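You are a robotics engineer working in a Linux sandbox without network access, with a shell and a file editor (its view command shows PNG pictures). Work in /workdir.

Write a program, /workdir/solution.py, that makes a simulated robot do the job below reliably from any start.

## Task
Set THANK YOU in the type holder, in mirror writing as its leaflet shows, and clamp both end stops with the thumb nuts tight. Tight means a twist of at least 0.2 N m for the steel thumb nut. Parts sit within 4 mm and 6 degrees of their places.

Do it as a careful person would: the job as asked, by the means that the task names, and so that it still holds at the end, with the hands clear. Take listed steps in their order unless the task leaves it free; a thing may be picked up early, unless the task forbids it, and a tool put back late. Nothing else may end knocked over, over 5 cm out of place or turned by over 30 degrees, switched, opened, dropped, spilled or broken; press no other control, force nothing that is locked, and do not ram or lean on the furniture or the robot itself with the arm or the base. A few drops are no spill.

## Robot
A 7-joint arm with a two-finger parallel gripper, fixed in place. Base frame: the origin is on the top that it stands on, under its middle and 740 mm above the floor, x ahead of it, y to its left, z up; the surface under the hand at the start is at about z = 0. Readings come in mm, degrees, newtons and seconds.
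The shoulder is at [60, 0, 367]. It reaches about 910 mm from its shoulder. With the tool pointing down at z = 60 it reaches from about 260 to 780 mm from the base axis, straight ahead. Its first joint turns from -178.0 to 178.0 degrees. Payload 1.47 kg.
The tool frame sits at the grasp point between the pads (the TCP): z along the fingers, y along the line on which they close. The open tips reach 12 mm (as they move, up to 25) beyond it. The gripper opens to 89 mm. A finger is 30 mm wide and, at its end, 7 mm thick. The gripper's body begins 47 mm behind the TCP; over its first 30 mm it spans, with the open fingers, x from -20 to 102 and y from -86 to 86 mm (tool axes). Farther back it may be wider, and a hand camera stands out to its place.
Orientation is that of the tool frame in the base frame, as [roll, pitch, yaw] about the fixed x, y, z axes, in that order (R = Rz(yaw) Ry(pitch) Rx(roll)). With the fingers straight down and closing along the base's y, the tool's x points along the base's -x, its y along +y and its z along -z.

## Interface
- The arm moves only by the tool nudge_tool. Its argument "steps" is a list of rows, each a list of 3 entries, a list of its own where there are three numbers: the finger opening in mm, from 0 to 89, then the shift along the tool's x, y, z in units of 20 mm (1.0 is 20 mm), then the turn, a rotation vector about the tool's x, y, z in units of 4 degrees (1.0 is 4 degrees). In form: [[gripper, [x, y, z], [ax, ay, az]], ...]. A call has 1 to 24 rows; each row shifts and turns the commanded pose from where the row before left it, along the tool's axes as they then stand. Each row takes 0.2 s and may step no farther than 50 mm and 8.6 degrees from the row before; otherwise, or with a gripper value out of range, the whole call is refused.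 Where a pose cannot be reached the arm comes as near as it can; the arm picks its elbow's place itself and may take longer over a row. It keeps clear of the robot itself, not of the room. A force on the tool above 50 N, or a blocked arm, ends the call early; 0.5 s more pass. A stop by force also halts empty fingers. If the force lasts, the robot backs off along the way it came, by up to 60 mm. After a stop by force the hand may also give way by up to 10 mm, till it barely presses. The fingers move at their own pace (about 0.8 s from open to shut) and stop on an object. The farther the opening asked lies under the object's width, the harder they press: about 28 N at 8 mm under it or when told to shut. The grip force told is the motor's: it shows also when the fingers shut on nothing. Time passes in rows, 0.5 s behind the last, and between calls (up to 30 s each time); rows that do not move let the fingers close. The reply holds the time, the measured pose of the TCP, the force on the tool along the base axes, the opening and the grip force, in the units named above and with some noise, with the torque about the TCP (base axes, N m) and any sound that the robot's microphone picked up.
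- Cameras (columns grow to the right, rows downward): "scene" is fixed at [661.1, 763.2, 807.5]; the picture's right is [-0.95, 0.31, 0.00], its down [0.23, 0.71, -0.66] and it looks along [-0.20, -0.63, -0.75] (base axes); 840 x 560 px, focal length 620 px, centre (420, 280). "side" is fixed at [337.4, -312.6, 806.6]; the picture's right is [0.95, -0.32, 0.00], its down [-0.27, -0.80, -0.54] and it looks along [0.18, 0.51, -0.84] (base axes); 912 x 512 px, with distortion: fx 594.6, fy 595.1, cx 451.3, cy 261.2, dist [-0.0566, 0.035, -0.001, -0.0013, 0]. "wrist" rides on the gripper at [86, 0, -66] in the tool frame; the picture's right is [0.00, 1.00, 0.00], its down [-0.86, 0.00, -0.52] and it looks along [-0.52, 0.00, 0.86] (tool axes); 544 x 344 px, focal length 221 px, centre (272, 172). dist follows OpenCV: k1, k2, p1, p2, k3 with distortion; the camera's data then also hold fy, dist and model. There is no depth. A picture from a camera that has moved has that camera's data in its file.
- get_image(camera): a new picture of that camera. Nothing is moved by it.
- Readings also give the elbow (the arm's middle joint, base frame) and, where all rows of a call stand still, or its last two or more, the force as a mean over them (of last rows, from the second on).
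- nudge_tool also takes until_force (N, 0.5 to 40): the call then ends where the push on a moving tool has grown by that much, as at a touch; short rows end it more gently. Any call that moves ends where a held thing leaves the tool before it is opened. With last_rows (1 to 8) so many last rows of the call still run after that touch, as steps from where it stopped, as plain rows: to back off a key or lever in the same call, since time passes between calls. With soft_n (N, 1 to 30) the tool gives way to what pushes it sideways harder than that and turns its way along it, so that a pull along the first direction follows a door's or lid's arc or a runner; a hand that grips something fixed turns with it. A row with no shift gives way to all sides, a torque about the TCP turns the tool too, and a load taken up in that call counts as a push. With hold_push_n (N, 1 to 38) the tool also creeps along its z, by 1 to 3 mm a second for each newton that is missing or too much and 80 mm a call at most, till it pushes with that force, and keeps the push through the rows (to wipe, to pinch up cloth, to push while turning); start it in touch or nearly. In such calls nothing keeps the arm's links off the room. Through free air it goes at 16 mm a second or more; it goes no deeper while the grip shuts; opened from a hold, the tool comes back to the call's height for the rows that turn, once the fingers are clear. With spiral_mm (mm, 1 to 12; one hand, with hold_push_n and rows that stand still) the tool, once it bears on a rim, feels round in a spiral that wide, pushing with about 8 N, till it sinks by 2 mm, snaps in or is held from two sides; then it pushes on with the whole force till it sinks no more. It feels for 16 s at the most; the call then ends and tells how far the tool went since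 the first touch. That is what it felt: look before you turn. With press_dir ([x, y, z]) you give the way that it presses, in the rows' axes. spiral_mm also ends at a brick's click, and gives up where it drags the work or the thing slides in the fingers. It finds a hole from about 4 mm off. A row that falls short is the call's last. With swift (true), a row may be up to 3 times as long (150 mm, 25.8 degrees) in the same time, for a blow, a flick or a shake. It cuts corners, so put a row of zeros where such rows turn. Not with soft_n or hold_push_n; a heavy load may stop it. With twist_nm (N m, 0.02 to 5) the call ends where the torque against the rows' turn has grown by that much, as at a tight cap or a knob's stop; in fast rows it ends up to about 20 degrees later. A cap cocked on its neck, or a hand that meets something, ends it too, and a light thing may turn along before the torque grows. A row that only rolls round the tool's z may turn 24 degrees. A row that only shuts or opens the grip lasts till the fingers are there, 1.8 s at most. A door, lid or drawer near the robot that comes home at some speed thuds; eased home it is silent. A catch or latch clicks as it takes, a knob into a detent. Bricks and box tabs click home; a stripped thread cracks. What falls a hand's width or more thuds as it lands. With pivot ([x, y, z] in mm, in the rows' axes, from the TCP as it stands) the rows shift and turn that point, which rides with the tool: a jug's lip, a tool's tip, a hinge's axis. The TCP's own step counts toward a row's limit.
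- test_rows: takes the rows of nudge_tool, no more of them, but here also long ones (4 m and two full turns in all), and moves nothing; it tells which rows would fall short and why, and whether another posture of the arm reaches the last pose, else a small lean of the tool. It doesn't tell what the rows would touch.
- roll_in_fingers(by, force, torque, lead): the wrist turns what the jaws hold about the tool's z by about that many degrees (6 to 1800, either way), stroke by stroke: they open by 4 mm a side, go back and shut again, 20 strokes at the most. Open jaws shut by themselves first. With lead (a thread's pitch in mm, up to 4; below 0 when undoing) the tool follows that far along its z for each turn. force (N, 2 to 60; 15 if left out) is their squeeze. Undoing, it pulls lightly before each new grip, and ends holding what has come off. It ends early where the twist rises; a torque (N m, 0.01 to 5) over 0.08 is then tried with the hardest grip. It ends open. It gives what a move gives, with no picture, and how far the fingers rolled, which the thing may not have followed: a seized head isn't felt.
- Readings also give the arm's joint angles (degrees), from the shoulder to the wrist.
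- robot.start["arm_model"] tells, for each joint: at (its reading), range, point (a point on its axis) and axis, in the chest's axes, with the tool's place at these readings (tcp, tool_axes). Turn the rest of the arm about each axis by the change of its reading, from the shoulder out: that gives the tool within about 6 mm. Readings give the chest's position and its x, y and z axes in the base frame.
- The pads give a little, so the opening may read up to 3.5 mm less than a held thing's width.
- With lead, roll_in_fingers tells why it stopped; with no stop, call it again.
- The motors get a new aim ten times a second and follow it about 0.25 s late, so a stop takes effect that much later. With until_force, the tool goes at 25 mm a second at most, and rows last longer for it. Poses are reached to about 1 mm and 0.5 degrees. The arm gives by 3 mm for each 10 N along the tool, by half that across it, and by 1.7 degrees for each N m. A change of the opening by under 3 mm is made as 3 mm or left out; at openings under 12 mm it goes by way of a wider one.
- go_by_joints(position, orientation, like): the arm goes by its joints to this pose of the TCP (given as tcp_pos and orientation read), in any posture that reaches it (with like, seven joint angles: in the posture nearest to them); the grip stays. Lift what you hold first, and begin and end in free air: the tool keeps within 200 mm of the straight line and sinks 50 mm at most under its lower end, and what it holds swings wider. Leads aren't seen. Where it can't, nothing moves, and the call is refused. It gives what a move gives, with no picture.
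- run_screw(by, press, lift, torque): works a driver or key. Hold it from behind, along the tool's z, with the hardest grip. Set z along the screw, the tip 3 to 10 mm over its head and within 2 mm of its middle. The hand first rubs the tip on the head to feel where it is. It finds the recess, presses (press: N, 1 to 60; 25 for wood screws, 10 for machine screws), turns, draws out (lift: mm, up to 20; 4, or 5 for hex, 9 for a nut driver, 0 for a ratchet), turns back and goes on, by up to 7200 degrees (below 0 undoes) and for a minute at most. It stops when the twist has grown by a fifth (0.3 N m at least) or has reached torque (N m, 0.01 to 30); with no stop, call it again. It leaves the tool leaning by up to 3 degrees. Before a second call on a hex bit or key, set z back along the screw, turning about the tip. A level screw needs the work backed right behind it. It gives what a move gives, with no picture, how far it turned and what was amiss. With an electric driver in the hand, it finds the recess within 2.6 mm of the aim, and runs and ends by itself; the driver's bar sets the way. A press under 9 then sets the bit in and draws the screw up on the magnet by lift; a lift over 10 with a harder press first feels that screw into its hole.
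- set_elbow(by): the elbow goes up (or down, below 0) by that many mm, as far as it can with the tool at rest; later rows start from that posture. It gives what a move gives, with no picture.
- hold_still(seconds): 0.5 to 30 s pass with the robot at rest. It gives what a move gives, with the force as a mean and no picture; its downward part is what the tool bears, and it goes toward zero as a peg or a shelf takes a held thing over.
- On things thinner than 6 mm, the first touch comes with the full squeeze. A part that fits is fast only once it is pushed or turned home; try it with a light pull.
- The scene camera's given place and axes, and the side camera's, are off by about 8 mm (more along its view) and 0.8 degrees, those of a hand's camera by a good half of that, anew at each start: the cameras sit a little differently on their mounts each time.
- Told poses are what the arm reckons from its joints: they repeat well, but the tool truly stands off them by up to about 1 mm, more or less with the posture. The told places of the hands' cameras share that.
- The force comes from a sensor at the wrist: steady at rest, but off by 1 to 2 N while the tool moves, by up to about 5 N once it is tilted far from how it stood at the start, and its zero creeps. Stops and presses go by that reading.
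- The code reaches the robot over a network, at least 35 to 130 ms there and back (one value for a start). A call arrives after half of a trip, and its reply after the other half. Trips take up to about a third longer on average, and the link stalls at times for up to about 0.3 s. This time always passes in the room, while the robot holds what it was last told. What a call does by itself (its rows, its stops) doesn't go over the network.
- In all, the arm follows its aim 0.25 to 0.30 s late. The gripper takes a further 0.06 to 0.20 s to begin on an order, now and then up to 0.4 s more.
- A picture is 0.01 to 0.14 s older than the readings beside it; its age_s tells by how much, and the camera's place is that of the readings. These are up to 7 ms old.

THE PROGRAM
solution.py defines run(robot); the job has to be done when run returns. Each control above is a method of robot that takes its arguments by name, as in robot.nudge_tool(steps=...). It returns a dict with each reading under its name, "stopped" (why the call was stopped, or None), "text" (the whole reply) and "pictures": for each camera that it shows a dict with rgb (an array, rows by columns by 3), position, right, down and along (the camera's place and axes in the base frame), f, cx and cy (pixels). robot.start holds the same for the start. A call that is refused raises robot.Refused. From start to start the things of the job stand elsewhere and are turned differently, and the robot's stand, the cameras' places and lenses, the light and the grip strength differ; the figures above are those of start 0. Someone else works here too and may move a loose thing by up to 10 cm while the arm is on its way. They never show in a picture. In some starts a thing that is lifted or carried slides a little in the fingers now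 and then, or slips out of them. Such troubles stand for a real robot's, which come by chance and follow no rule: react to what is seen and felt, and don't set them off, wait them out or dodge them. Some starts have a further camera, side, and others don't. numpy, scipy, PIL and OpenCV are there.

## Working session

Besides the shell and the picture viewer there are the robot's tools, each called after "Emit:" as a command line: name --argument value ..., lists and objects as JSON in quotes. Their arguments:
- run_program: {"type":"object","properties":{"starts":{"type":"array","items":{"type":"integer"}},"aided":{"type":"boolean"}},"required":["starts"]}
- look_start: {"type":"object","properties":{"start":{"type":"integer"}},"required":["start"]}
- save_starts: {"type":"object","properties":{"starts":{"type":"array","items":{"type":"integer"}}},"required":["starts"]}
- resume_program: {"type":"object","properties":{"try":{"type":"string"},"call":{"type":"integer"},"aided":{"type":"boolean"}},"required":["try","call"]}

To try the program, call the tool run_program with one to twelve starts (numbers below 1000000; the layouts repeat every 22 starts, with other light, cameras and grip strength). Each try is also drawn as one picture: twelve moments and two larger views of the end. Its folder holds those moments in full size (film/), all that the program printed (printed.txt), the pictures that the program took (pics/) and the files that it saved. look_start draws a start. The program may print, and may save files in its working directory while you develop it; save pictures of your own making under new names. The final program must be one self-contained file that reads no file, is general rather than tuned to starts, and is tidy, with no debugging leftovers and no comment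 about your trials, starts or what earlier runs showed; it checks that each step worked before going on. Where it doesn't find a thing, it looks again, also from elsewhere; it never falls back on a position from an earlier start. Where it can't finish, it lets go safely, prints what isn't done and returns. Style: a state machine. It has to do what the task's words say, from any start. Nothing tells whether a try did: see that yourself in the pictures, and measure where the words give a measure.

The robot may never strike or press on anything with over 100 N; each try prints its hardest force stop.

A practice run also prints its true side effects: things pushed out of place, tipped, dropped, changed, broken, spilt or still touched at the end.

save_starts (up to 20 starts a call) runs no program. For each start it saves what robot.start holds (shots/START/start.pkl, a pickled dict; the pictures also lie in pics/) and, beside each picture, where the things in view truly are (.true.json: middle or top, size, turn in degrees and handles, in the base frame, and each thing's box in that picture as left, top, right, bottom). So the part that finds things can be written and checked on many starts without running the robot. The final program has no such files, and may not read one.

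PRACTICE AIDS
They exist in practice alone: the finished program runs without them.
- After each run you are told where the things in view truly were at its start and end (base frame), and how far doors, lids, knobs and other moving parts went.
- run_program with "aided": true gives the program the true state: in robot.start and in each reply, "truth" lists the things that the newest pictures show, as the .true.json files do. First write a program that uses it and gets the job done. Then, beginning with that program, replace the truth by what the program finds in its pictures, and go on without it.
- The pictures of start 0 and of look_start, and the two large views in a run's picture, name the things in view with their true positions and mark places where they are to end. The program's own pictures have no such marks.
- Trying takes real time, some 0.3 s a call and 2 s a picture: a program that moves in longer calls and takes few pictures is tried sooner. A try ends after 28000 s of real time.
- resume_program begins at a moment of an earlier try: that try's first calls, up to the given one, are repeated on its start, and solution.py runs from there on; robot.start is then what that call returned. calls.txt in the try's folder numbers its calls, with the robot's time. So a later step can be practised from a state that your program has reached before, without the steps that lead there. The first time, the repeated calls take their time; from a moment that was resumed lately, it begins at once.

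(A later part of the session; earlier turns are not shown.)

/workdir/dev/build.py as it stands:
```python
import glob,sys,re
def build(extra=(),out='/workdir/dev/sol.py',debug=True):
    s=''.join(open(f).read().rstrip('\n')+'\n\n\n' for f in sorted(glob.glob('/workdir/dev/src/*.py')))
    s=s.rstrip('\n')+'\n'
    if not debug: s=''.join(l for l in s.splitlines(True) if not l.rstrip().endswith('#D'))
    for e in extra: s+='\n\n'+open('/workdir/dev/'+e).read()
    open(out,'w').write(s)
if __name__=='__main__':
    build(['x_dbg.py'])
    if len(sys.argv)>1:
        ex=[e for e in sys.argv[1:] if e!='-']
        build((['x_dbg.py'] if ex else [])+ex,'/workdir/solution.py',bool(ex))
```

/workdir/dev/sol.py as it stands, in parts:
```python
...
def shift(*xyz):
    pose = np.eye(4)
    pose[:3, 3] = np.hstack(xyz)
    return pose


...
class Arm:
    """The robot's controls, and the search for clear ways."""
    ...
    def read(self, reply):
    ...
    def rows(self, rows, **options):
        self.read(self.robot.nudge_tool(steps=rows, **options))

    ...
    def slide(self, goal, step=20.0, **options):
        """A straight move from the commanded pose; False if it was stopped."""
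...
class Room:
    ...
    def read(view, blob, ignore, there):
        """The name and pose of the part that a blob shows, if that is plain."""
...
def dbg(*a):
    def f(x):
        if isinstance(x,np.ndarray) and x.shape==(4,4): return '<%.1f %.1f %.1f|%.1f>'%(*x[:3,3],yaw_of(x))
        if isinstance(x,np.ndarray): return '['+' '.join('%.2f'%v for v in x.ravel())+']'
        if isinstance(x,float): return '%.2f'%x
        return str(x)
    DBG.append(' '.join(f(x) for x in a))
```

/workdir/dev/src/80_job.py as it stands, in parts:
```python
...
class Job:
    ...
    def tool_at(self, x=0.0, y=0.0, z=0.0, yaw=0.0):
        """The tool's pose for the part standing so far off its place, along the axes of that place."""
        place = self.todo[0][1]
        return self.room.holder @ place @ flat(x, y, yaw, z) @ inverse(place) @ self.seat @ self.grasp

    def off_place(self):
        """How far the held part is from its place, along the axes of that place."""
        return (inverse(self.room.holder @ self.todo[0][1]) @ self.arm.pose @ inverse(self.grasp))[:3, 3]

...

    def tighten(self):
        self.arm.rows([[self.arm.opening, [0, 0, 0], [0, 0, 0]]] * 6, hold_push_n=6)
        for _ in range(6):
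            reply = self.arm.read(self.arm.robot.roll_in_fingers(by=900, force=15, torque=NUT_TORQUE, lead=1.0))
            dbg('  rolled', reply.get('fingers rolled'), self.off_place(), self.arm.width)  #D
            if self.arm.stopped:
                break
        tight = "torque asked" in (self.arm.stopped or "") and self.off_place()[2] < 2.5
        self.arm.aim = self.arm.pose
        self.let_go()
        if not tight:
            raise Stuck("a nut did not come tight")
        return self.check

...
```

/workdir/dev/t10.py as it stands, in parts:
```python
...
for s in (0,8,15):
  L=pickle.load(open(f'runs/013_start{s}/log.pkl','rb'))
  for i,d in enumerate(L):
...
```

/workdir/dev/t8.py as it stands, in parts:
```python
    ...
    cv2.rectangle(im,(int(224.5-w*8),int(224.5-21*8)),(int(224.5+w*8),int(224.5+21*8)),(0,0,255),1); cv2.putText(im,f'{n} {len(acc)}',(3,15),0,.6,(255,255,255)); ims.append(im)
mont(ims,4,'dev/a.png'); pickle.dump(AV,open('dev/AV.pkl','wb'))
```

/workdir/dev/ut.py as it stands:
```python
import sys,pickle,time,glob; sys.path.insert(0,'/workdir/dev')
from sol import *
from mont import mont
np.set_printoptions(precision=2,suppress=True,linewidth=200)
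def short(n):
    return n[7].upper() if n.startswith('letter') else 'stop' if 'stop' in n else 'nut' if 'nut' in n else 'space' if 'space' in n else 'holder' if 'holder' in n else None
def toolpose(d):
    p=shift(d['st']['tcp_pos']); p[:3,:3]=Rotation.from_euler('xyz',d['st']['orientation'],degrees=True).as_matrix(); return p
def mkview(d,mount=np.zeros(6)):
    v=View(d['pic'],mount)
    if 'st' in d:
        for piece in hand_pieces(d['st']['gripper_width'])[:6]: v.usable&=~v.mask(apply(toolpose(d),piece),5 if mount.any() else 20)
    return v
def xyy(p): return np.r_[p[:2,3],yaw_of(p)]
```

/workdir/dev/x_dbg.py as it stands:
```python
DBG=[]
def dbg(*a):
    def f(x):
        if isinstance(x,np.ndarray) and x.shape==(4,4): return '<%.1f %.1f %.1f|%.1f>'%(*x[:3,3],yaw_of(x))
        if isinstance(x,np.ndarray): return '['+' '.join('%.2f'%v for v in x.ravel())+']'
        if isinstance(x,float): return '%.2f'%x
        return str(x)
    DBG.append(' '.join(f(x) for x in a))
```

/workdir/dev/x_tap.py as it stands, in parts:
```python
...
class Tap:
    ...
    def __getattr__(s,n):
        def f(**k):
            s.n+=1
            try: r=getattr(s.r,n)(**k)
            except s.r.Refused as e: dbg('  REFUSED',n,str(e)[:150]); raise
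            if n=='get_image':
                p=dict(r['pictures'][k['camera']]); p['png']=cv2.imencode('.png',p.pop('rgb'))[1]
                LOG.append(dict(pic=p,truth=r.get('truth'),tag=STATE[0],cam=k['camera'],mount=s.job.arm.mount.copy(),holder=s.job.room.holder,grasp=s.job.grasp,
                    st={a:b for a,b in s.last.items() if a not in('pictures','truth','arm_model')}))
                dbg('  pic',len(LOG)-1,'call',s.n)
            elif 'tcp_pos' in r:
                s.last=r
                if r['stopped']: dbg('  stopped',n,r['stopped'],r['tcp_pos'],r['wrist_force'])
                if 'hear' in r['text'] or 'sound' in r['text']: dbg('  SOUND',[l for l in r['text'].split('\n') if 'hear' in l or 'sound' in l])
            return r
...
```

```bash
cd /workdir; sed -i "s/dbg('  stopped',n,r\['stopped'\],/dbg('  stopped',n,r['stopped'][:62],/" dev/x_tap.py; cut -c1-200 runs/014_start0/dbg.txt | tail -42; grep -n -A3 '^pick space' runs/014_start0/dbg.txt | grep pic
cat > dev/mont.py <<'E'
import sys,pickle,cv2,numpy as np
def load(path):
    L=pickle.load(open(path if path.endswith('pkl') else path+'/log.pkl','rb'))
    for d in L:
        if 'png' in d['pic']: d['pic']['rgb']=cv2.imdecode(d['pic'].pop('png'),1)
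    return L
def mont(ims,cols,path,scale=1):
    ims=[cv2.resize(i,None,fx=scale,fy=scale,interpolation=cv2.INTER_CUBIC if scale>1 else cv2.INTER_AREA) if scale!=1 else i for i in ims]
    h=max(i.shape[0] for i in ims);w=max(i.shape[1] for i in ims)
    ims=[cv2.copyMakeBorder(i,0,h-i.shape[0],0,w-i.shape[1],0) for i in ims]
    while len(ims)%cols: ims.append(np.zeros_like(ims[0]))
    cv2.imwrite(path,np.vstack([np.hstack(ims[i:i+cols]) for i in range(0,len(ims),cols)]))
if __name__=='__main__':
    L=load(sys.argv[1]); idx=eval(sys.argv[2]); ims=[]
    crop=eval(sys.argv[5]) if len(sys.argv)>5 else None
    for i in idx:
        im=L[i]['pic']['rgb'][:,:,::-1].copy()
        if crop: im=im[crop[1]:crop[3],crop[0]:crop[2]].copy()
        cv2.putText(im,f"{i} {L[i]['tag']}",(3,12),0,.4,(0,0,255),1); ims.append(im)
    mont(ims,int(sys.argv[3]),'dev/a.png',float(sys.argv[4]))
E
sed -i 's/from mont import mont/from mont import mont,load/' dev/ut.py
python3 - <<'E'
import sys; sys.path.insert(0,'dev')
from ut import *
L=load('runs/014_start0')
print([(i,d['tag']) for i,d in enumerate(L)][17:])
last=None
for i,d in enumerate(L):
    for t in d['truth'] or []:
        if 'space' in t['name'] and t['centre']!=last: last=t['centre']; print(i,last)
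E
```

```text
  above [0.34 0.12 12.83]
  stopped nudge_tool stopped in row 7: the force on the tool changed by as much as was asked; the commanded pose now lies on the row's line, as far along as the tool got [569.6, 230.4, 64.8] [-0.5, -1
  down 0 0 [0.16 -0.03 9.23] [-0.50 -1.30 -1.00]
  above [0.28 -0.02 13.13]
  stopped nudge_tool stopped in row 9: the force on the tool changed by as much as was asked; the commanded pose now lies on the row's line, as far along as the tool got [569.2, 229.9, 61.8] [-0.6, -1
  down 0.80 0.00 [-0.28 -0.02 6.23] [-0.60 -1.30 0.00]
tighten nut <569.2 229.9 61.8|44.9>
  rolled 900.00 [-0.35 0.08 2.83] 38.40
  rolled 900.00 [-0.32 -0.08 -0.57] 38.40
  rolled 631.00 [-1.48 -0.60 -1.97] 38.80
  stopped roll_in_fingers the twist at the wrist rose to the torque asked for [569.3, 229.7, 52.2] [0.0, -1.4, -0.3]
  rolled 104.00 [-0.43 -0.24 -3.37] 38.80
check nut <569.1 229.5 101.6|-40.6>
  pic 71 call 280
choose nut <569.1 229.5 101.6|-40.6>
pick nut <569.1 229.5 101.6|-40.6>
  pic 72 call 283
  misfit 0.20
  remeasured <0.4 1.4 0.0|0.0> direct True 42
  gripped 26.00 <0.4 -0.3 0.1|-0.4>
  pic 73 call 287
  in hand [-0.80 -0.52 -0.00] 0.25
carry nut <635.2 236.3 73.4|-59.6>
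  pic 74 call 290
  in hand [-0.08 -0.18 0.00] 0.72 26.00
  holder <0.0 -0.4 0.0|-0.0>
insert_nut nut <406.7 67.8 78.4|44.9>
  above [-0.19 -0.40 12.53]
  stopped nudge_tool stopped in row 8: the force on the tool changed by as much as was asked; the commanded pose now lies on the row's line, as far along as the tool got [407.3, 67.6, 61.7] [-0.3, -1.
  down 0 0 [0.13 -0.04 6.13] [-0.30 -1.40 -0.20]
tighten nut <407.3 67.6 61.7|44.8>
  rolled 900.00 [0.03 -0.28 3.33] 38.80
  rolled 900.00 [0.49 -0.43 1.13] 38.80
  rolled 659.00 [0.56 -0.50 1.03] 38.40
  stopped roll_in_fingers the twist at the wrist rose to the torque asked for [407.4, 67.2, 57.7] [0.0, -1.3, 0.4]
  rolled 397.00 [0.81 -0.05 2.13] 38.80
check nut <408.5 67.7 107.9|-111.3>
  pic 75 call 300
choose  <408.5 67.7 107.9|-111.3>
finish  <408.5 67.7 107.9|-111.3>
  pic 76 call 302
END clock 843.40 calls 302 pics 77 cpu 13.46
149:pick space <481.0 142.7 106.3|45.0>
150-  pic 40 call 140
157:pick space <465.8 -130.1 85.9|75.1>
158-  pic 41 call 142
165:pick space <404.7 -128.1 86.2|77.6>
166-  pic 42 call 144
[(17, 'inspect T'), (18, 'pick T'), (19, 'pick T'), (20, 'carry T'), (21, 'check T'), (22, 'pick H'), (23, 'pick H'), (24, 'carry H'), (25, 'check H'), (26, 'pick A'), (27, 'pick A'), (28, 'carry A'), (29, 'check A'), (30, 'pick N'), (31, 'pick N'), (32, 'carry N'), (33, 'check N'), (34, 'pick K'), (35, 'pick K'), (36, 'pick K'), (37, 'pick K'), (38, 'carry K'), (39, 'check K'), (40, 'pick space'), (41, 'pick space'), (42, 'pick space'), (43, 'pick space'), (44, 'carry space'), (45, 'check space'), (46, 'pick Y'), (47, 'pick Y'), (48, 'carry Y'), (49, 'check Y'), (50, 'pick O'), (51, 'pick O'), (52, 'pick O'), (53, 'pick O'), (54, 'carry O'), (55, 'check O'), (56, 'pick U'), (57, 'pick U'), (58, 'carry U'),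 (59, 'check U'), (60, 'pick stop'), (61, 'pick stop'), (62, 'carry stop'), (63, 'check stop'), (64, 'pick stop'), (65, 'pick stop'), (66, 'carry stop'), (67, 'check stop'), (68, 'pick nut'), (69, 'pick nut'), (70, 'carry nut'), (71, 'check nut'), (72, 'pick nut'), (73, 'pick nut'), (74, 'carry nut'), (75, 'check nut'), (76, 'finish ')]
0 [468.0, -121.0, 10.0]
40 [386.0, -118.0, 10.0]
43 [385.0, -118.0, 10.0]
44 [475.0, 136.0, 59.0]
45 [475.0, 136.0, 30.0]
49 [476.0, 137.0, 30.0]
```

```bash
cd /workdir; python3 dev/mont.py runs/014_start0 "[40,41,42,44,48,49,62,63,70]" 3 0.8
```

```text
(no output)
```

View /workdir/dev/a.png

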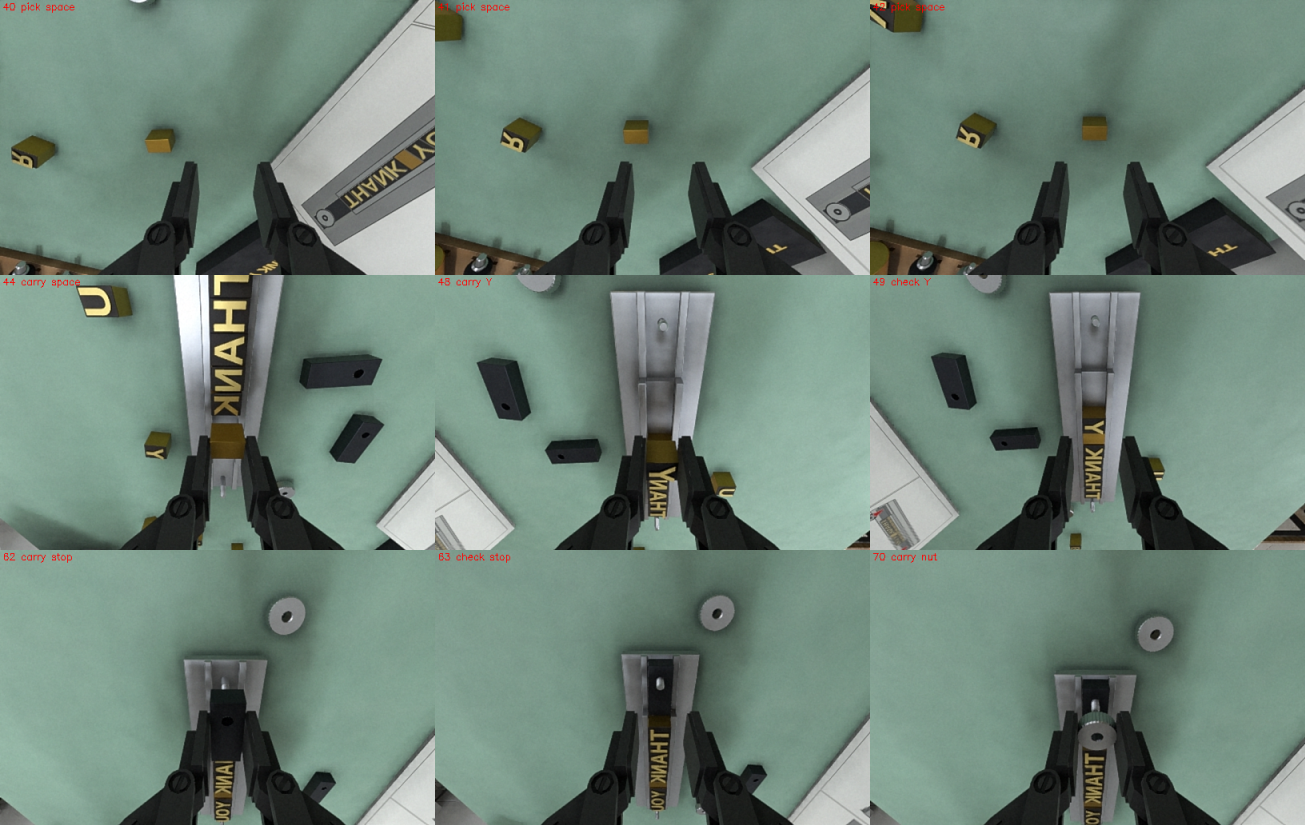

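```bash
cd /workdir; python3 - <<'E'
p='/workdir/dev/src/80_job.py'; s=open(p).read()
s=s.replace('''            if self.arm.stopped:
                break
        tight''','''            if self.arm.stopped:
                break
            height = max(height - reply["fingers rolled"] / 360, 1)
            self.arm.aim = self.arm.pose
            self.arm.opening = self.arm.width
            self.arm.slide(shift(self.tool_at(z=height)[:3, 3] - self.arm.pose[:3, 3]) @ self.arm.pose)
        tight''').replace('''    def tighten(self):
''','''    def tighten(self):
        height = self.off_place()[2]
''').replace('''self.off_place()[2] < 2.5
''','''self.off_place()[2] < 3.5
''')
open(p,'w').write(s)
p='/workdir/dev/x_tap.py'; s=open(p).read()
s=s.replace('''                if 'hear' in r['text']''','''                ks=set(r)-SEEN
                if ks and s.n>1: dbg('  NEWKEYS',{k:str(r[k])[:100] for k in ks})
                SEEN.update(r)
                if 'hear' in r['text']''').replace("LOG=[]","LOG=[]; SEEN=set()")
open(p,'w').write(s)
E
python3 dev/build.py x_tap.py
```

```text
(no output)
```

Emit:
run_program --starts '[24,26,28,29,30,31]' --aided true

```text
start 24: the program ran to its end; ended at 189 s after 139 calls; force stops 0; side effects: none; picture: runs/015_start24/film.png
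truly, at the start (base frame, mm): type holder middle [123.0, 350.0, 19.0], turned -30.0 degrees; letter t type middle [186.0, 510.0, 12.0], turned 154.0 degrees; letter h type middle [174.0, 22.0, 12.0], turned 58.0 degrees; letter a type middle [258.0, 739.0, 12.0], turned 129.0 degrees; letter n type middle [317.0, 188.0, 12.0], turned -163.0 degrees; letter k type middle [155.0, 633.0, 12.0], turned 70.0 degrees; brass space middle [301.0, 102.0, 10.0], turned 109.0 degrees; letter y type middle [415.0, 605.0, 12.0], turned 83.0 degrees; letter o type middle [239.0, 190.0, 12.0], turned -97.0 degrees; letter u type middle [287.0, 383.0, 12.0], turned -172.0 degrees; black end stop middle [390.0, 362.0, 8.0], turned -9.0 degrees; black end stop middle [381.0, 228.0, 8.0], turned -20.0 degrees; steel thumb nut middle [348.0, 452.0, 7.0], turned 51.0 degrees; steel thumb nut middle [381.0, 116.0, 7.0], turned 69.0 degrees; stamped proof lid middle [590.0, -20.0, 13.0], turned -96.0 degrees; letter r type middle [270.0, 30.0, 12.0], turned -90.0 degrees
truly, at the end (base frame, mm): type holder middle [123.0, 350.0, 19.0], turned -30.0 degrees; letter t type middle [66.0, 383.0, 32.0], turned 150.0 degrees; letter h type middle [174.0, 22.0, 12.0], turned 58.0 degrees; letter a type middle [258.0, 739.0, 12.0], turned 129.0 degrees; letter n type middle [317.0, 188.0, 12.0], turned -163.0 degrees; letter k type middle [155.0, 633.0, 12.0], turned 70.0 degrees; brass space middle [301.0, 102.0, 10.0], turned 109.0 degrees; letter y type middle [415.0, 605.0, 12.0], turned 83.0 degrees; letter o type middle [239.0, 190.0, 12.0], turned -97.0 degrees; letter u type middle [287.0, 383.0, 12.0], turned -172.0 degrees; black end stop middle [390.0, 362.0, 8.0], turned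 -9.0 degrees; black end stop middle [381.0, 228.0, 8.0], turned -20.0 degrees; steel thumb nut middle [348.0, 452.0, 7.0], turned 51.0 degrees; steel thumb nut middle [381.0, 116.0, 7.0], turned 69.0 degrees
Not done: H, A, N, K, space, Y, O, U, stop, stop, nut, nut; the H was not found.
! setback H the H is no longer where it was seen
! setback H the H was not found
! setback H the H is no longer where it was seen
! setback H the H was not found
! setback H the H is no longer where it was seen
! setback H the H was not found
! setback H the H is no longer where it was seen
! setback H the H was not found
! setback H the H is no longer where it was seen
! setback H the H was not found
END clock 188.60 calls 139 pics 61 cpu 16.39

start 26: the program ran to its end; ended at 390 s after 276 calls; force stops 1, the hardest at 78 N; side effects: none; picture: runs/015_start26/film.png
truly, at the start (base frame, mm): type holder middle [240.0, -141.0, 19.0], turned -114.0 degrees; letter t type middle [553.0, -315.0, 12.0], turned 108.0 degrees; letter h type middle [-69.0, -313.0, 12.0], turned 145.0 degrees; letter a type middle [580.0, -454.0, 12.0], turned 75.0 degrees; letter n type middle [-103.0, -439.0, 12.0], turned 71.0 degrees; letter k type middle [471.0, -305.0, 12.0], turned 121.0 degrees; brass space middle [20.0, -309.0, 10.0], turned -138.0 degrees; letter y type middle [557.0, -106.0, 12.0], turned -99.0 degrees; letter o type middle [64.0, -343.0, 12.0], turned -29.0 degrees; letter u type middle [478.0, -257.0, 12.0], turned -90.0 degrees; black end stop middle [295.0, -366.0, 8.0], turned 102.0 degrees; black end stop middle [-166.0, -315.0, 8.0], turned -90.0 degrees; steel thumb nut middle [58.0, -223.0, 7.0], turned -44.0 degrees; steel thumb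 nut middle [-17.0, -252.0, 7.0], turned 19.0 degrees; type leaflet middle [262.0, -528.0, 133.0], turned -179.0 degrees; letter r type middle [-70.0, -270.0, 12.0], turned 180.0 degrees
truly, at the end (base frame, mm): type holder middle [239.0, -141.0, 19.0], turned -113.0 degrees; letter t type middle [266.0, -78.0, 32.0], turned 67.0 degrees; letter h type middle [259.0, -93.0, 32.0], turned 67.0 degrees; letter a type middle [252.0, -109.0, 32.0], turned 67.0 degrees; letter n type middle [245.0, -125.0, 32.0], turned 67.0 degrees; letter k type middle [238.0, -141.0, 32.0], turned 67.0 degrees; brass space middle [232.0, -155.0, 30.0], turned 67.0 degrees; letter y type middle [227.0, -170.0, 32.0], turned 67.0 degrees; letter o type middle [219.0, -186.0, 32.0], turned -113.0 degrees; letter u type middle [212.0, -203.0, 32.0], turned 67.0 degrees; black end stop middle [279.0, -46.0, 20.0], turned 66.0 degrees; black end stop middle [198.0, -236.0, 20.0], turned -113.0 degrees; steel thumb nut middle [284.0, -35.0, 39.0], turned -101.0 degrees; steel thumb nut middle [-17.0, -252.0, 7.0], turned 19.0 degrees; letter e type middle [515.0, -270.0, 12.0], turned -177.0 degrees; letter v type middle [-10.0, -200.0, 12.0], turned 180.0 degrees
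Not done: nut, nut; a nut did not come tight.
END clock 390.00 calls 276 pics 67 cpu 12.88

start 28: the program ran to its end; ended at 327 s after 225 calls; force stops 0; side effects: none; picture: runs/015_start28/film.png
truly, at the start (base frame, mm): type holder middle [88.0, 366.0, 19.0], turned -6.0 degrees; letter t type middle [133.0, 495.0, 12.0], turned 78.0 degrees; letter h type middle [389.0, 132.0, 12.0], turned -27.0 degrees; letter a type middle [195.0, 475.0, 12.0], turned 45.0 degrees; letter n type middle [224.0, 171.0, 12.0], turned 114.0 degrees; letter k type middle [215.0, 724.0, 12.0], turned -132.0 degrees; brass space middle [137.0, 224.0, 10.0], turned 123.0 degrees; letter y type middle [347.0, 494.0, 12.0], turned 65.0 degrees; letter o type middle [298.0, 379.0, 12.0], turned -35.0 degrees; letter u type middle [26.0, 665.0, 12.0], turned 110.0 degrees; black end stop middle [276.0, 589.0, 8.0], turned -103.0 degrees; black end stop middle [334.0, 285.0, 8.0], turned 145.0 degrees; steel thumb nut middle [102.0, 636.0, 7.0], turned -122.0 degrees; steel thumb nut middle [244.0, 225.0, 7.0], turned 112.0 degrees; letter v type middle [150.0, 140.0, 12.0], turned -90.0 degrees
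truly, at the end (base frame, mm): type holder middle [88.0, 366.0, 19.0], turned -6.0 degrees; letter t type middle [21.0, 374.0, 32.0], turned 174.0 degrees; letter h type middle [37.0, 371.0, 32.0], turned 174.0 degrees; letter a type middle [55.0, 370.0, 32.0], turned 174.0 degrees; letter n type middle [72.0, 367.0, 32.0], turned -6.0 degrees; letter k type middle [90.0, 365.0, 32.0], turned 173.0 degrees; brass space middle [137.0, 224.0, 10.0], turned 123.0 degrees; letter y type middle [347.0, 494.0, 12.0], turned 65.0 degrees; letter o type middle [298.0, 379.0, 12.0], turned -35.0 degrees; letter u type middle [26.0, 665.0, 12.0], turned 110.0 degrees; black end stop middle [276.0, 589.0, 8.0], turned -103.0 degrees; black end stop middle [334.0, 285.0, 8.0], turned 145.0 degrees; steel thumb nut middle [102.0, 636.0, 7.0], turned -122.0 degrees; steel thumb nut middle [244.0, 225.0, 7.0], turned 112.0 degrees; pick-off comb middle [351.0, -255.0, 23.0], turned -90.0 degrees; steel metering roller middle [281.0, -255.0, 27.0], turned 180.0 degrees
Not done: space, Y, O, U, stop, stop, nut, nut; the space was not found.
! setback T the holder could not be measured
! setback space the space is no longer where it was seen
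! setback space the space was not found
! setback space the space was not found
! setback space the space was not found
! setback space the space was not found
! setback space the space was not found
! setback space the space was not found
! setback space the space was not found
! setback space the space was not found
! setback space the space was not found
END clock 326.30 calls 225 pics 84 cpu 14.38

start 29: the program ran to its end; ended at 838 s after 475 calls; force stops 0; side effects: none; picture: runs/015_start29/film.png
truly, at the start (base frame, mm): type holder middle [108.0, 438.0, 19.0], turned -80.0 degrees; letter t type middle [354.0, 493.0, 12.0], turned 135.0 degrees; letter h type middle [376.0, 3.0, 12.0], turned -12.0 degrees; letter a type middle [412.0, 149.0, 12.0], turned -45.0 degrees; letter n type middle [286.0, 4.0, 12.0], turned -168.0 degrees; letter k type middle [454.0, 571.0, 12.0], turned 82.0 degrees; brass space middle [253.0, 234.0, 10.0], turned 121.0 degrees; letter y type middle [272.0, 702.0, 12.0], turned 108.0 degrees; letter o type middle [358.0, 73.0, 12.0], turned 167.0 degrees; letter u type middle [258.0, 315.0, 12.0], turned 35.0 degrees; black end stop middle [371.0, 309.0, 8.0], turned 170.0 degrees; black end stop middle [300.0, 68.0, 8.0], turned 78.0 degrees; steel thumb nut middle [309.0, 389.0, 7.0], turned 111.0 degrees; steel thumb nut middle [404.0, -122.0, 7.0], turned 180.0 degrees; letter e type middle [270.0, 515.0, 12.0], turned -87.0 degrees
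truly, at the end (base frame, mm): type holder middle [108.0, 438.0, 19.0], turned -80.0 degrees; letter t type middle [97.0, 504.0, 32.0], turned 100.0 degrees; letter h type middle [100.0, 488.0, 32.0], turned 100.0 degrees; letter a type middle [102.0, 471.0, 32.0], turned 100.0 degrees; letter n type middle [105.0, 454.0, 32.0], turned 100.0 degrees; letter k type middle [108.0, 437.0, 32.0], turned 100.0 degrees; brass space middle [111.0, 422.0, 30.0], turned 100.0 degrees; letter y type middle [114.0, 406.0, 32.0], turned 100.0 degrees; letter o type middle [117.0, 389.0, 32.0], turned -80.0 degrees; letter u type middle [119.0, 371.0, 32.0], turned 100.0 degrees; black end stop middle [90.0, 539.0, 19.0], turned 100.0 degrees; black end stop middle [126.0, 337.0, 20.0], turned -80.0 degrees; steel thumb nut middle [135.0, 533.0, 12.0], turned -106.0 degrees; steel thumb nut middle [88.0, 551.0, 33.0], turned 179.0 degrees; letter e type middle [270.0, 515.0, 12.0], turned -87.0 degrees
Not done: nut; the nut was not found.
! setback T the T slipped out of the fingers
! setback T the T was not found
! setback stop a stop does not go over its stud
! setback nut there is no way to the place of the nut
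! setback nut the nut slipped out of the fingers
! setback nut the nut was not found
! setback nut the nut was not found
! setback nut the nut was not found
! setback nut the nut was not found
! setback nut the nut was not found
! setback nut the nut was not found
! setback nut the nut was not found
! setback nut the nut was not found
! setback nut the nut was not found
! setback nut the nut was not found
! setback nut the nut was not found
END clock 837.60 calls 475 pics 136 cpu 17.96

start 30: the program ran to its end; ended at 255 s after 194 calls; force stops 0; side effects: none; picture: runs/015_start30/film.png
truly, at the start (base frame, mm): type holder middle [222.0, 350.0, 19.0], turned 85.0 degrees; letter t type middle [269.0, 627.0, 12.0], turned 126.0 degrees; letter h type middle [373.0, 426.0, 12.0], turned 25.0 degrees; letter a type middle [305.0, 495.0, 12.0], turned -49.0 degrees; letter n type middle [187.0, 30.0, 12.0], turned 102.0 degrees; letter k type middle [233.0, 749.0, 12.0], turned 123.0 degrees; brass space middle [361.0, 185.0, 10.0], turned 111.0 degrees; letter y type middle [23.0, 562.0, 12.0], turned -86.0 degrees; letter o type middle [313.0, 240.0, 12.0], turned 63.0 degrees; letter u type middle [421.0, 710.0, 12.0], turned -134.0 degrees; black end stop middle [361.0, 516.0, 8.0], turned -47.0 degrees; black end stop middle [331.0, 316.0, 8.0], turned 30.0 degrees; steel thumb nut middle [293.0, 674.0, 7.0], turned -73.0 degrees; steel thumb nut middle [305.0, 153.0, 7.0], turned 160.0 degrees; letter v type middle [150.0, 140.0, 12.0], turned -90.0 degrees; letter r type middle [220.0, 80.0, 12.0], turned -90.0 degrees
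truly, at the end (base frame, mm): type holder middle [222.0, 350.0, 19.0], turned 85.0 degrees; letter t type middle [227.0, 417.0, 32.0], turned 85.0 degrees; letter h type middle [226.0, 401.0, 32.0], turned 85.0 degrees; letter a type middle [225.0, 384.0, 32.0], turned 85.0 degrees; letter n type middle [187.0, 30.0, 12.0], turned 102.0 degrees; letter k type middle [233.0, 749.0, 12.0], turned 123.0 degrees; brass space middle [361.0, 185.0, 10.0], turned 111.0 degrees; letter y type middle [23.0, 562.0, 12.0], turned -86.0 degrees; letter o type middle [313.0, 240.0, 12.0], turned 63.0 degrees; letter u type middle [421.0, 710.0, 12.0], turned -134.0 degrees; black end stop middle [361.0, 516.0, 8.0], turned -47.0 degrees; black end stop middle [331.0, 316.0, 8.0], turned 30.0 degrees; steel thumb nut middle [293.0, 674.0, 7.0], turned -73.0 degrees; steel thumb nut middle [305.0, 153.0, 7.0], turned 160.0 degrees; letter r type middle [220.0, 80.0, 12.0], turned -90.0 degrees; letter v type middle [150.0, 140.0, 12.0], turned -90.0 degrees
Not done: N, K, space, Y, O, U, stop, stop, nut, nut; the N is no longer where it was seen.
! setback A there is no way to the place of the A
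! setback A the A slipped out of the fingers
! setback A the A was not found
! setback A a type does not go into the channel
! setback N the N is no longer where it was seen
! setback N the N is no longer where it was seen
! setback N the N is no longer where it was seen
! setback N the N is no longer where it was seen
! setback N the N is no longer where it was seen
! setback N the N is no longer where it was seen
! setback N the N is no longer where it was seen
! setback N the N is no longer where it was seen
! setback N the N is no longer where it was seen
! setback N the N is no longer where it was seen
END clock 255.00 calls 194 pics 61 cpu 25.97

start 31: the program ran to its end; ended at 671 s after 386 calls; force stops 0; side effects: none; picture: runs/015_start31/film.png
truly, at the start (base frame, mm): type holder middle [245.0, 318.0, 19.0], turned 85.0 degrees; letter t type middle [144.0, 434.0, 12.0], turned 113.0 degrees; letter h type middle [347.0, -21.0, 12.0], turned -156.0 degrees; letter a type middle [210.0, 490.0, 12.0], turned -136.0 degrees; letter n type middle [313.0, 19.0, 12.0], turned 73.0 degrees; letter k type middle [137.0, 277.0, 12.0], turned 159.0 degrees; brass space middle [355.0, 246.0, 10.0], turned -109.0 degrees; letter y type middle [81.0, 342.0, 12.0], turned 127.0 degrees; letter o type middle [379.0, 305.0, 12.0], turned -20.0 degrees; letter u type middle [395.0, 552.0, 12.0], turned 127.0 degrees; black end stop middle [355.0, 424.0, 8.0], turned -142.0 degrees; black end stop middle [323.0, 157.0, 8.0], turned 90.0 degrees; steel thumb nut middle [127.0, 380.0, 7.0], turned -114.0 degrees; steel thumb nut middle [394.0, 149.0, 7.0], turned 58.0 degrees; type leaflet middle [570.0, 273.0, 133.0], turned -89.0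 degrees; letter r type middle [270.0, -20.0, 12.0], turned -90.0 degrees
truly, at the end (base frame, mm): type holder middle [245.0, 318.0, 19.0], turned 85.0 degrees; letter t type middle [250.0, 386.0, 32.0], turned 85.0 degrees; letter h type middle [249.0, 369.0, 32.0], turned 85.0 degrees; letter a type middle [248.0, 352.0, 32.0], turned 85.0 degrees; letter n type middle [246.0, 335.0, 32.0], turned 85.0 degrees; letter k type middle [245.0, 318.0, 32.0], turned 85.0 degrees; brass space middle [244.0, 302.0, 30.0], turned -95.0 degrees; letter y type middle [242.0, 287.0, 32.0], turned 85.0 degrees; letter o type middle [241.0, 269.0, 32.0], turned 85.0 degrees; letter u type middle [240.0, 250.0, 32.0], turned 85.0 degrees; black end stop middle [237.0, 215.0, 20.0], turned -95.0 degrees; black end stop middle [253.0, 420.0, 19.0], turned 85.0 degrees; steel thumb nut middle [206.0, 239.0, 19.0], turned -151.0 degrees; steel thumb nut middle [254.0, 432.0, 33.0], turned -137.0 degrees; pick-off comb middle [401.0, -355.0, 23.0], turned -90.0 degrees; steel metering roller middle [331.0, -355.0, 27.0], turned 180.0 degrees
Not done: nut; the nut was not found.
! setback U there is no way to the place of the U
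! setback U the U slipped out of the fingers
! setback U the U was not found
! setback nut the nut is no longer where it was seen
! setback nut the nut was not found
! setback nut the nut slipped out of the fingers
! setback nut the nut was not found
! setback nut the nut was not found
! setback nut the nut was not found
! setback nut the nut was not found
! setback nut the nut was not found
! setback nut the nut was not found
! setback nut the nut was not found
END clock 670.60 calls 386 pics 119 cpu 17.95
```

```bash
cd /workdir; tail -22 runs/015_start26/dbg.txt | cut -c1-200; echo; for s in 29 30 31; do echo == $s; grep -B7 -A1 'slipped\|does not go' runs/015_start$s/dbg.txt | cut -c1-190; done
```

```text
choose nut <199.1 -234.5 93.5|-113.5>
pick nut <199.1 -234.5 93.5|-113.5>
  pic 64 call 261
  misfit 0.13
  remeasured <-0.3 0.5 0.0|0.0> direct True 42
  gripped 25.20 <0.9 -0.5 -0.8|-0.0>
  pic 65 call 265
  in hand [-0.38 0.40 0.00] 0.16
carry nut <58.8 -223.2 73.9|-150.0>
  pic 66 call 270
  in hand [0.10 0.20 0.00] 0.63 25.20
  holder <0.6 0.0 0.0|-0.1>
insert_nut nut <285.8 -36.6 78.9|66.2>
  above [-0.22 0.12 12.73]
  stopped nudge_tool stopped in row 8: the force on the tool changed by as much as  [286.5, -35.6, 62.3] [0.0, 1.2, -2.0]
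  NEWKEYS {'stopped in row 8': "the force on the tool changed by as much as was asked; the commanded pose now lies on the row's line"}
  down 0 0 [0.05 0.28 6.73] [0.00 1.20 -2.00]
tighten nut <286.5 -35.6 62.3|66.2>
  stopped roll_in_fingers the force on the tool passed its limit at 78 N (the readings a [285.0, -35.5, 52.0] [-2.9, 1.5, 7.6]
  NEWKEYS {'stops so far': '1, the hardest at 78 N', 'fingers rolled': '233.0', 'strokes': '2'}
  rolled 233.00 [-0.54 1.50 -3.57] 24.80
END clock 390.00 calls 276 pics 67 cpu 12.88

== 29
  gripped 21.30 <0.4 0.2 0.3|0.2>
  pic 19 call 47
  in hand [-0.47 0.60 0.00] 0.26
  stopped nudge_tool stopped in row 4: the held thing left the tool; the commanded  [360.3, 487.6, 80.4] [0.1, 0.0, -0.1]
  NEWKEYS {'stopped in row 4': 'the held thing left the tool; the commanded pose is now the measured one'}
carry T <360.3 487.6 80.4|135.5>
lost T <360.3 487.6 80.4|135.5>
! setback T the T slipped out of the fingers
search T <360.4 487.8 80.4|135.5>
--
  down -1.60 0.00 [-1.54 -0.18 13.03] [-0.10 -0.80 0.70]
  above [-1.58 -1.98 27.73]
  stopped nudge_tool stopped in row 7: the force on the tool changed by as much as  [92.4, 539.8, 70.2] [0.1, -0.4, 0.4]
  down -0.80 -1.39 [-0.64 -1.84 26.13] [0.10 -0.40 0.40]
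  above [0.25 -1.40 27.53]
  stopped nudge_tool stopped in row 6: the force on the tool changed by as much as  [91.8, 540.6, 69.7] [-0.1, -0.4, 0.2]
  down 0.80 -1.39 [0.25 -1.40 25.63] [-0.10 -0.40 0.20]
! setback stop a stop does not go over its stud
set_down stop <89.9 539.7 82.1|100.4>
--
  pic 76 call 333
  in hand [-0.49 0.64 0.00] 0.27
carry nut <308.2 388.3 73.3|-60.0>
  stopped go_by_joints the held thing left the tool; the commanded pose is now the me [119.2, 537.8, 77.8] [-1.4, 0.6, 0.5]
! setback nut there is no way to the place of the nut
set_down nut <119.2 537.8 77.8|80.6>
lost nut <299.6 400.2 69.2|-59.9>
! setback nut the nut slipped out of the fingers
search nut <299.5 400.2 68.9|-59.8>
== 30
  pic 26 call 77
  in hand [0.85 -0.45 -0.00] 0.26
carry A <299.2 502.3 80.8|-49.4>
  stopped go_by_joints the held thing left the tool; the commanded pose is now the me [281.9, 475.4, 83.3] [0.4, 0.1, 0.2]
! setback A there is no way to the place of the A
set_down A <281.9 475.4 83.3|-16.9>
lost A <269.8 556.3 76.1|-49.3>
! setback A the A slipped out of the fingers
search A <270.0 556.3 76.2|-49.3>
--
  down -1.20 [-4.02 -0.33 3.80] [-0.20 0.00 0.40]
  above [-4.72 1.37 10.94]
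  stopped nudge_tool stopped in row 10: the force on the tool changed by as much as [223.7, 371.4, 59.5] [1.4, 0.1, 0.3]
  down 1.80 [-5.00 0.30 3.75] [1.40 0.10 0.30]
  above [-3.28 -0.29 10.74]
  stopped nudge_tool stopped in row 10: the force on the tool changed by as much as [224.4, 373.0, 59.4] [0.1, -0.2, 0.2]
  down -1.80 [-3.39 -0.22 3.64] [0.10 -0.20 0.20]
! setback A a type does not go into the channel
set_down A <224.1 372.2 85.5|85.6>
== 31
  pic 52 call 191
  in hand [0.07 -0.28 -0.00] 0.26
carry U <400.0 544.5 80.5|126.7>
  stopped go_by_joints the held thing left the tool; the commanded pose is now the me [386.1, 509.5, 84.6] [0.0, -1.7, -0.2]
! setback U there is no way to the place of the U
set_down U <386.1 509.5 84.6|120.4>
lost U <380.1 543.6 75.9|126.8>
! setback U the U slipped out of the fingers
search U <379.8 543.1 75.3|126.9>
--
  remeasured <-0.4 -0.2 0.0|0.0> direct True 42
  gripped 25.60 <-0.2 0.1 -0.3|0.0>
  pic 83 call 312
  in hand [0.33 -0.21 0.00] 0.51
carry nut <128.3 289.9 73.7|150.1>
  stopped go_by_joints the held thing left the tool; the commanded pose is now the me [224.8, 213.7, 78.7] [-0.3, -0.5, 0.4]
lost nut <233.0 203.8 78.7|-95.4>
! setback nut the nut slipped out of the fingers
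search nut <233.0 203.9 78.7|-95.3>
```

```bash
cd /workdir; grep -n 'in hand' -B1 runs/015_start29/dbg.txt runs/015_start30/dbg.txt runs/015_start31/dbg.txt -h | grep -v '^--' | sed 's/^[0-9]*[-:]//' | paste - - - - | awk '{$1=$1};1' | cut -c1-150 | head -0
python3 - <<'E'
import re
for s in (29,30,31):
    out=[];pic=None;st=''
    for l in open(f'runs/015_start{s}/dbg.txt'):
        if l[0]!=' ' and l[0]!='!': st=' '.join(l.split()[:2])
        if l.startswith('  pic'): pic=l.split()[1]
        if 'in hand' in l:
            v=re.findall(r'-?\d+\.\d+',l); out.append(f"{'| ' if st.startswith('pick') else ''}{st.split()[1] if st.startswith('pick') else ''}#{pic} {float(v[0]):.1f},{float(v[1]):.1f} m{v[3]}")
        if l.startswith('  down') and out and 'z' not in out[-1]: out.append('z'+re.findall(r'-?\d+\.\d+',l.split('[')[1])[2])
    print(s,' '.join(out))
E
```

```text
29 | T#19 -0.5,0.6 m0.26 | T#27 0.8,0.7 m0.24 #28 0.8,0.6 m0.26 z0.73 | H#31 -0.4,0.6 m0.26 #32 -0.6,1.0 m0.27 z0.15 | A#35 0.4,0.6 m0.20 #36 0.5,0.3 m0.27 z0.75 | N#39 0.3,0.6 m0.32 #40 0.4,0.6 m0.46 z0.54 | K#43 0.1,0.8 m0.28 #44 -0.0,0.6 m0.31 z0.25 | space#47 1.3,0.9 m0.31 #48 1.1,0.9 m0.31 z1.31 | Y#51 -1.7,1.1 m0.25 | Y#53 0.8,0.7 m0.26 #54 0.9,0.9 m0.29 z0.78 | O#57 -0.1,0.4 m0.24 #58 -0.6,0.5 m0.26 z0.40 | U#61 0.7,0.9 m0.28 #62 -0.0,1.2 m0.25 z5.24 | stop#65 -0.5,0.9 m0.29 #66 0.7,1.0 m0.62 z25.63 | stop#68 -0.2,0.7 m0.33 #69 -0.3,0.5 m0.44 z24.72 | stop#72 0.2,1.2 m0.33 #73 0.1,0.7 m0.49 z11.13 | nut#76 -0.5,0.6 m0.27 | nut#83 1.0,0.8 m0.45 #84 0.6,0.7 m0.69 z10.03
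30 | T#18 -1.5,-0.9 m0.29 #19 -0.9,-1.1 m0.32 z0.04 | H#22 0.4,-0.5 m0.26 #23 -0.2,-0.4 m0.35 z0.27 | A#26 0.8,-0.5 m0.26 | A#34 0.8,-0.7 m0.30 | A#36 -0.1,-0.3 m0.27 #37 3.7,-0.4 m0.40 z3.91 | A#39 -0.8,-0.4 m0.28 #40 -0.3,-0.5 m0.33 z0.21
31 | T#18 0.1,-0.4 m0.28 #19 0.5,-0.3 m0.30 z0.32 | H#22 0.8,-0.2 m0.29 #23 0.9,-0.0 m0.32 z0.23 | A#26 -0.5,-0.2 m0.31 #27 -0.3,-0.1 m0.31 z0.14 | N#30 -0.4,-0.5 m0.33 #31 -0.1,-0.1 m0.34 z-0.02 | K#34 0.3,-0.5 m0.33 | K#36 -0.7,-0.2 m0.28 #37 -0.6,-0.1 m0.35 z0.03 | space#40 -0.3,-0.3 m0.22 #41 -0.2,-0.0 m0.29 z-0.38 | Y#44 1.4,-0.0 m0.28 #45 1.3,-0.2 m0.33 z0.87 | O#48 0.3,-0.3 m0.23 #49 0.4,-0.2 m0.30 z0.34 | U#52 0.1,-0.3 m0.26 | U#60 -0.5,0.1 m0.26 #61 -0.0,-0.3 m0.33 z-0.33 | stop#64 0.3,0.2 m0.46 #65 0.9,0.2 m0.55 z24.43 | stop#68 -0.1,0.1 m0.45 #69 -0.3,0.3 m0.53 z0.23 | nut#72 0.4,-0.1 m0.36 #73 0.8,-0.4 m0.69 z6.53 | nut#83 0.3,-0.2 m0.51
```

```bash
cd /workdir; cat > dev/m2.py <<'E'
# python3 dev/m2.py cols scale crop run:idx,idx ...
import sys; sys.path.insert(0,'/workdir/dev')
from mont import *
import glob
ims=[]; crop=eval(sys.argv[3])
for a in sys.argv[4:]:
    r,idx=a.split(':'); L=load(glob.glob('/workdir/runs/'+r.replace('_','_start'))[0])
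    for i in eval('['+idx+']'):
        im=L[i]['pic']['rgb'][:,:,::-1].copy()
        if crop: im=im[crop[1]:crop[3],crop[0]:crop[2]].copy()
        sc=float(sys.argv[2]); im=cv2.resize(im,None,fx=sc,fy=sc,interpolation=cv2.INTER_CUBIC if sc>1 else cv2.INTER_AREA)
        cv2.putText(im,f"{r} {i} {L[i]['tag']}",(3,12),0,.4,(0,0,255),1); ims.append(im)
mont(ims,int(sys.argv[1]),'/workdir/dev/a.png')
E
python3 dev/m2.py 6 2 "(222,160,322,280)" 015_29:61,62,65,66,72,73 015_30:36,37 015_31:64,65 015_26:65,66; grep -A40 'pic 66' runs/015_start29/dbg.txt | grep 'down' | head -8;  grep -A12 'pic 65' runs/015_start31/dbg.txt | grep 'down'; grep -A12 'pic 62' runs/015_start29/dbg.txt | grep 'down'
```

```text
  down 0 0 [-0.29 0.36 25.63] [-0.10 -0.50 -0.20]
  down 0.80 0.00 [2.39 -0.55 26.23] [-0.20 -0.50 0.70]
  down 0.40 0.69 [-0.66 1.36 2.13] [-0.20 -2.00 4.10]
  down -0.40 0.69 [-1.23 1.03 2.23] [-0.10 -0.70 1.80]
  down -0.80 0.00 [-1.56 0.69 2.53] [-0.10 0.10 -1.10]
  down -0.40 -0.69 [-1.38 -0.05 13.13] [-1.00 -0.30 0.50]
  down 0.40 -0.69 [0.15 -1.38 25.93] [-0.20 -0.30 0.20]
  down 1.60 0.00 [2.58 0.22 26.03] [-0.10 -0.20 0.30]
  down 0 0 [-0.03 0.10 24.43] [0.10 -0.60 -1.00]
  down 0.80 0.00 [1.57 -0.23 25.23] [0.10 -1.20 0.60]
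  down 0 [-3.67 0.76 5.24] [-1.00 -0.50 -0.60]
  down 0.60 [-4.03 0.54 5.47] [-0.70 0.00 -1.10]
```

View /workdir/dev/a.png

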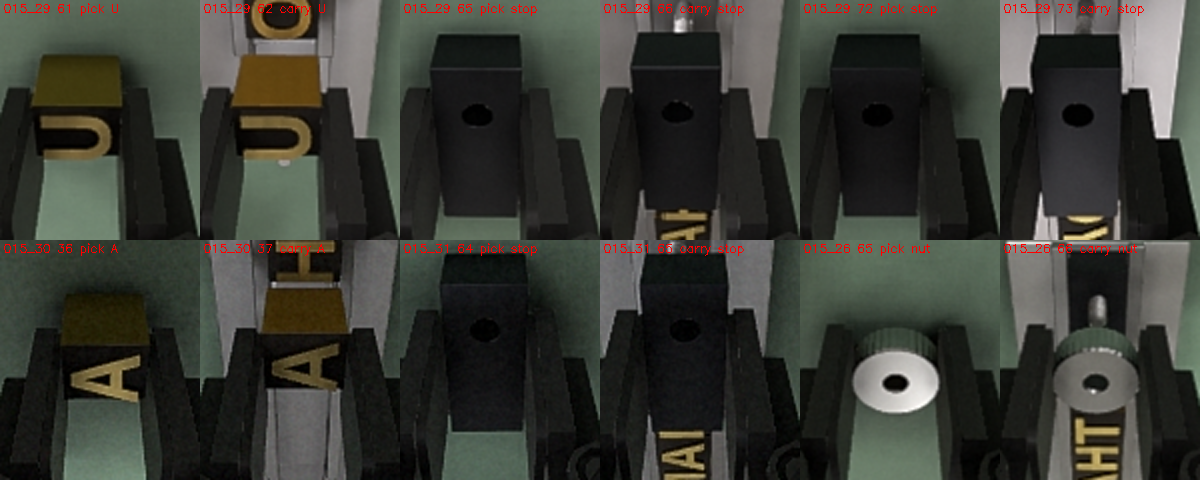

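```bash
cd /workdir; tail -8 runs/015_start26/calls.txt | cut -c1-420; echo; grep -n 'pic 62\|pic 65 \|pic 70' runs/014_start0/dbg.txt; sed -n '270,282p' runs/014_start0/calls.txt | cut -c1-200; ls runs/015_start26 runs/015_start26/film
```

```text
269 373.8 s go_by_joints
270 373.8 s get_image
271 375.0 s nudge_tool
272 377.2 s nudge_tool
273 379.0 s nudge_tool
274 386.7 s roll_in_fingers
275 387.7 s nudge_tool
276 390.0 s nudge_tool

258:  pic 62 call 232
272:  pic 65 call 246
295:  pic 70 call 268
270 364.1 s nudge_tool
271 364.9 s nudge_tool
272 367.2 s nudge_tool
273 369.1 s nudge_tool
274 420.9 s roll_in_fingers
275 480.3 s roll_in_fingers
276 540.4 s roll_in_fingers
277 583.8 s roll_in_fingers
278 585.2 s nudge_tool
279 586.4 s nudge_tool
280 586.5 s get_image
281 587.8 s nudge_tool
282 589.0 s go_by_joints
runs/015_start26:
calls.txt
dbg.txt
film
film.png
log.pkl
pics
printed.txt
solution.py

runs/015_start26/film:
00_0s.png
01_28s.png
02_48s.png
03_71s.png
04_95s.png
05_113s.png
06_146s.png
07_177s.png
08_223s.png
09_278s.png
10_328s.png
11_390s.png
```

```bash
cd /workdir; cat > dev/x_e1.py <<'E'
def run(robot):
    arm=Arm(robot); arm.opening=18
    def p(t,r=None): print(t,arm.pose[:3,3].round(1),arm.force,arm.width,arm.stopped and arm.stopped[:50], r and r.get('fingers rolled'), r and r['ft_torque'])
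    p('start')
    arm.rows([[18,[0,0,0],[0,0,0]]]*6,hold_push_n=6); p('push')
    robot.get_image(camera='wrist')
    for by in (120,120,120):
        r=arm.read(robot.roll_in_fingers(by=by,force=15,torque=0.35,lead=1.0)); p('roll',r); print(r['text'][:600]) if arm.stopped else 0
        robot.get_image(camera='wrist')
        if arm.stopped: break
E
python3 dev/build.py x_e1.py
```

```text
(no output)
```

Emit:
resume_program --try "015_start26" --call 272 --aided true

```text
start 26: the program ran to its end; ended at 410 s after 8 calls; force stops 0; side effects: none; picture: runs/016_start26/film.png
truly, at the start (base frame, mm): type holder middle [240.0, -141.0, 19.0], turned -114.0 degrees; letter t type middle [553.0, -315.0, 12.0], turned 108.0 degrees; letter h type middle [-69.0, -313.0, 12.0], turned 145.0 degrees; letter a type middle [580.0, -454.0, 12.0], turned 75.0 degrees; letter n type middle [-103.0, -439.0, 12.0], turned 71.0 degrees; letter k type middle [471.0, -305.0, 12.0], turned 121.0 degrees; brass space middle [20.0, -309.0, 10.0], turned -138.0 degrees; letter y type middle [557.0, -106.0, 12.0], turned -99.0 degrees; letter o type middle [64.0, -343.0, 12.0], turned -29.0 degrees; letter u type middle [478.0, -257.0, 12.0], turned -90.0 degrees; black end stop middle [295.0, -366.0, 8.0], turned 102.0 degrees; black end stop middle [-166.0, -315.0, 8.0], turned -90.0 degrees; steel thumb nut middle [58.0, -223.0, 7.0], turned -44.0 degrees; steel thumb nut middle [-17.0, -252.0, 7.0], turned 19.0 degrees; type leaflet middle [262.0, -528.0, 133.0], turned -179.0 degrees; letter r type middle [-70.0, -270.0, 12.0], turned 180.0 degrees
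truly, at the end (base frame, mm): type holder middle [230.0, -135.0, 19.0], turned -108.0 degrees; letter t type middle [252.0, -70.0, 32.0], turned 71.0 degrees; letter h type middle [246.0, -87.0, 32.0], turned 72.0 degrees; letter a type middle [241.0, -103.0, 32.0], turned 72.0 degrees; letter n type middle [235.0, -119.0, 32.0], turned 72.0 degrees; letter k type middle [229.0, -136.0, 32.0], turned 72.0 degrees; brass space middle [224.0, -151.0, 30.0], turned 72.0 degrees; letter y type middle [220.0, -166.0, 32.0], turned 72.0 degrees; letter o type middle [214.0, -182.0, 32.0], turned -108.0 degrees; letter u type middle [209.0, -200.0, 32.0], turned 72.0 degrees; black end stop middle [262.0, -37.0, 20.0], turned 71.0 degrees; black end stop middle [198.0, -233.0, 20.0], turned -108.0 degrees; steel thumb nut middle [266.0, -27.0, 38.0], turned 172.0 degrees; steel thumb nut middle [-17.0, -252.0, 7.0], turned 19.0 degrees; letter v type middle [-10.0, -200.0, 12.0], turned 180.0 degrees; letter e type middle [515.0, -270.0, 12.0], turned -177.0 degrees
start [286.2 -35.6  62. ] [ 0.   1.2 -2. ] 25.2 stopped in row 8: the force on the tool changed by None None
push [286.2 -35.6  62. ] [-2.2  1.5  7.4] 25.2 None None None
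roll [286.1 -37.5  59.1] [0.3 1.  0.5] 38.4 None 120.0 [-0.14, 0.05, 0.0]
roll [281.1 -35.1  62.6] [0.2 0.9 0.4] 38.4 None 120.0 [-0.12, 0.05, 0.0]
roll [273.7 -23.6  66.1] [0.3 0.7 0.3] 38.4 None 120.0 [-0.11, 0.05, -0.01]
```

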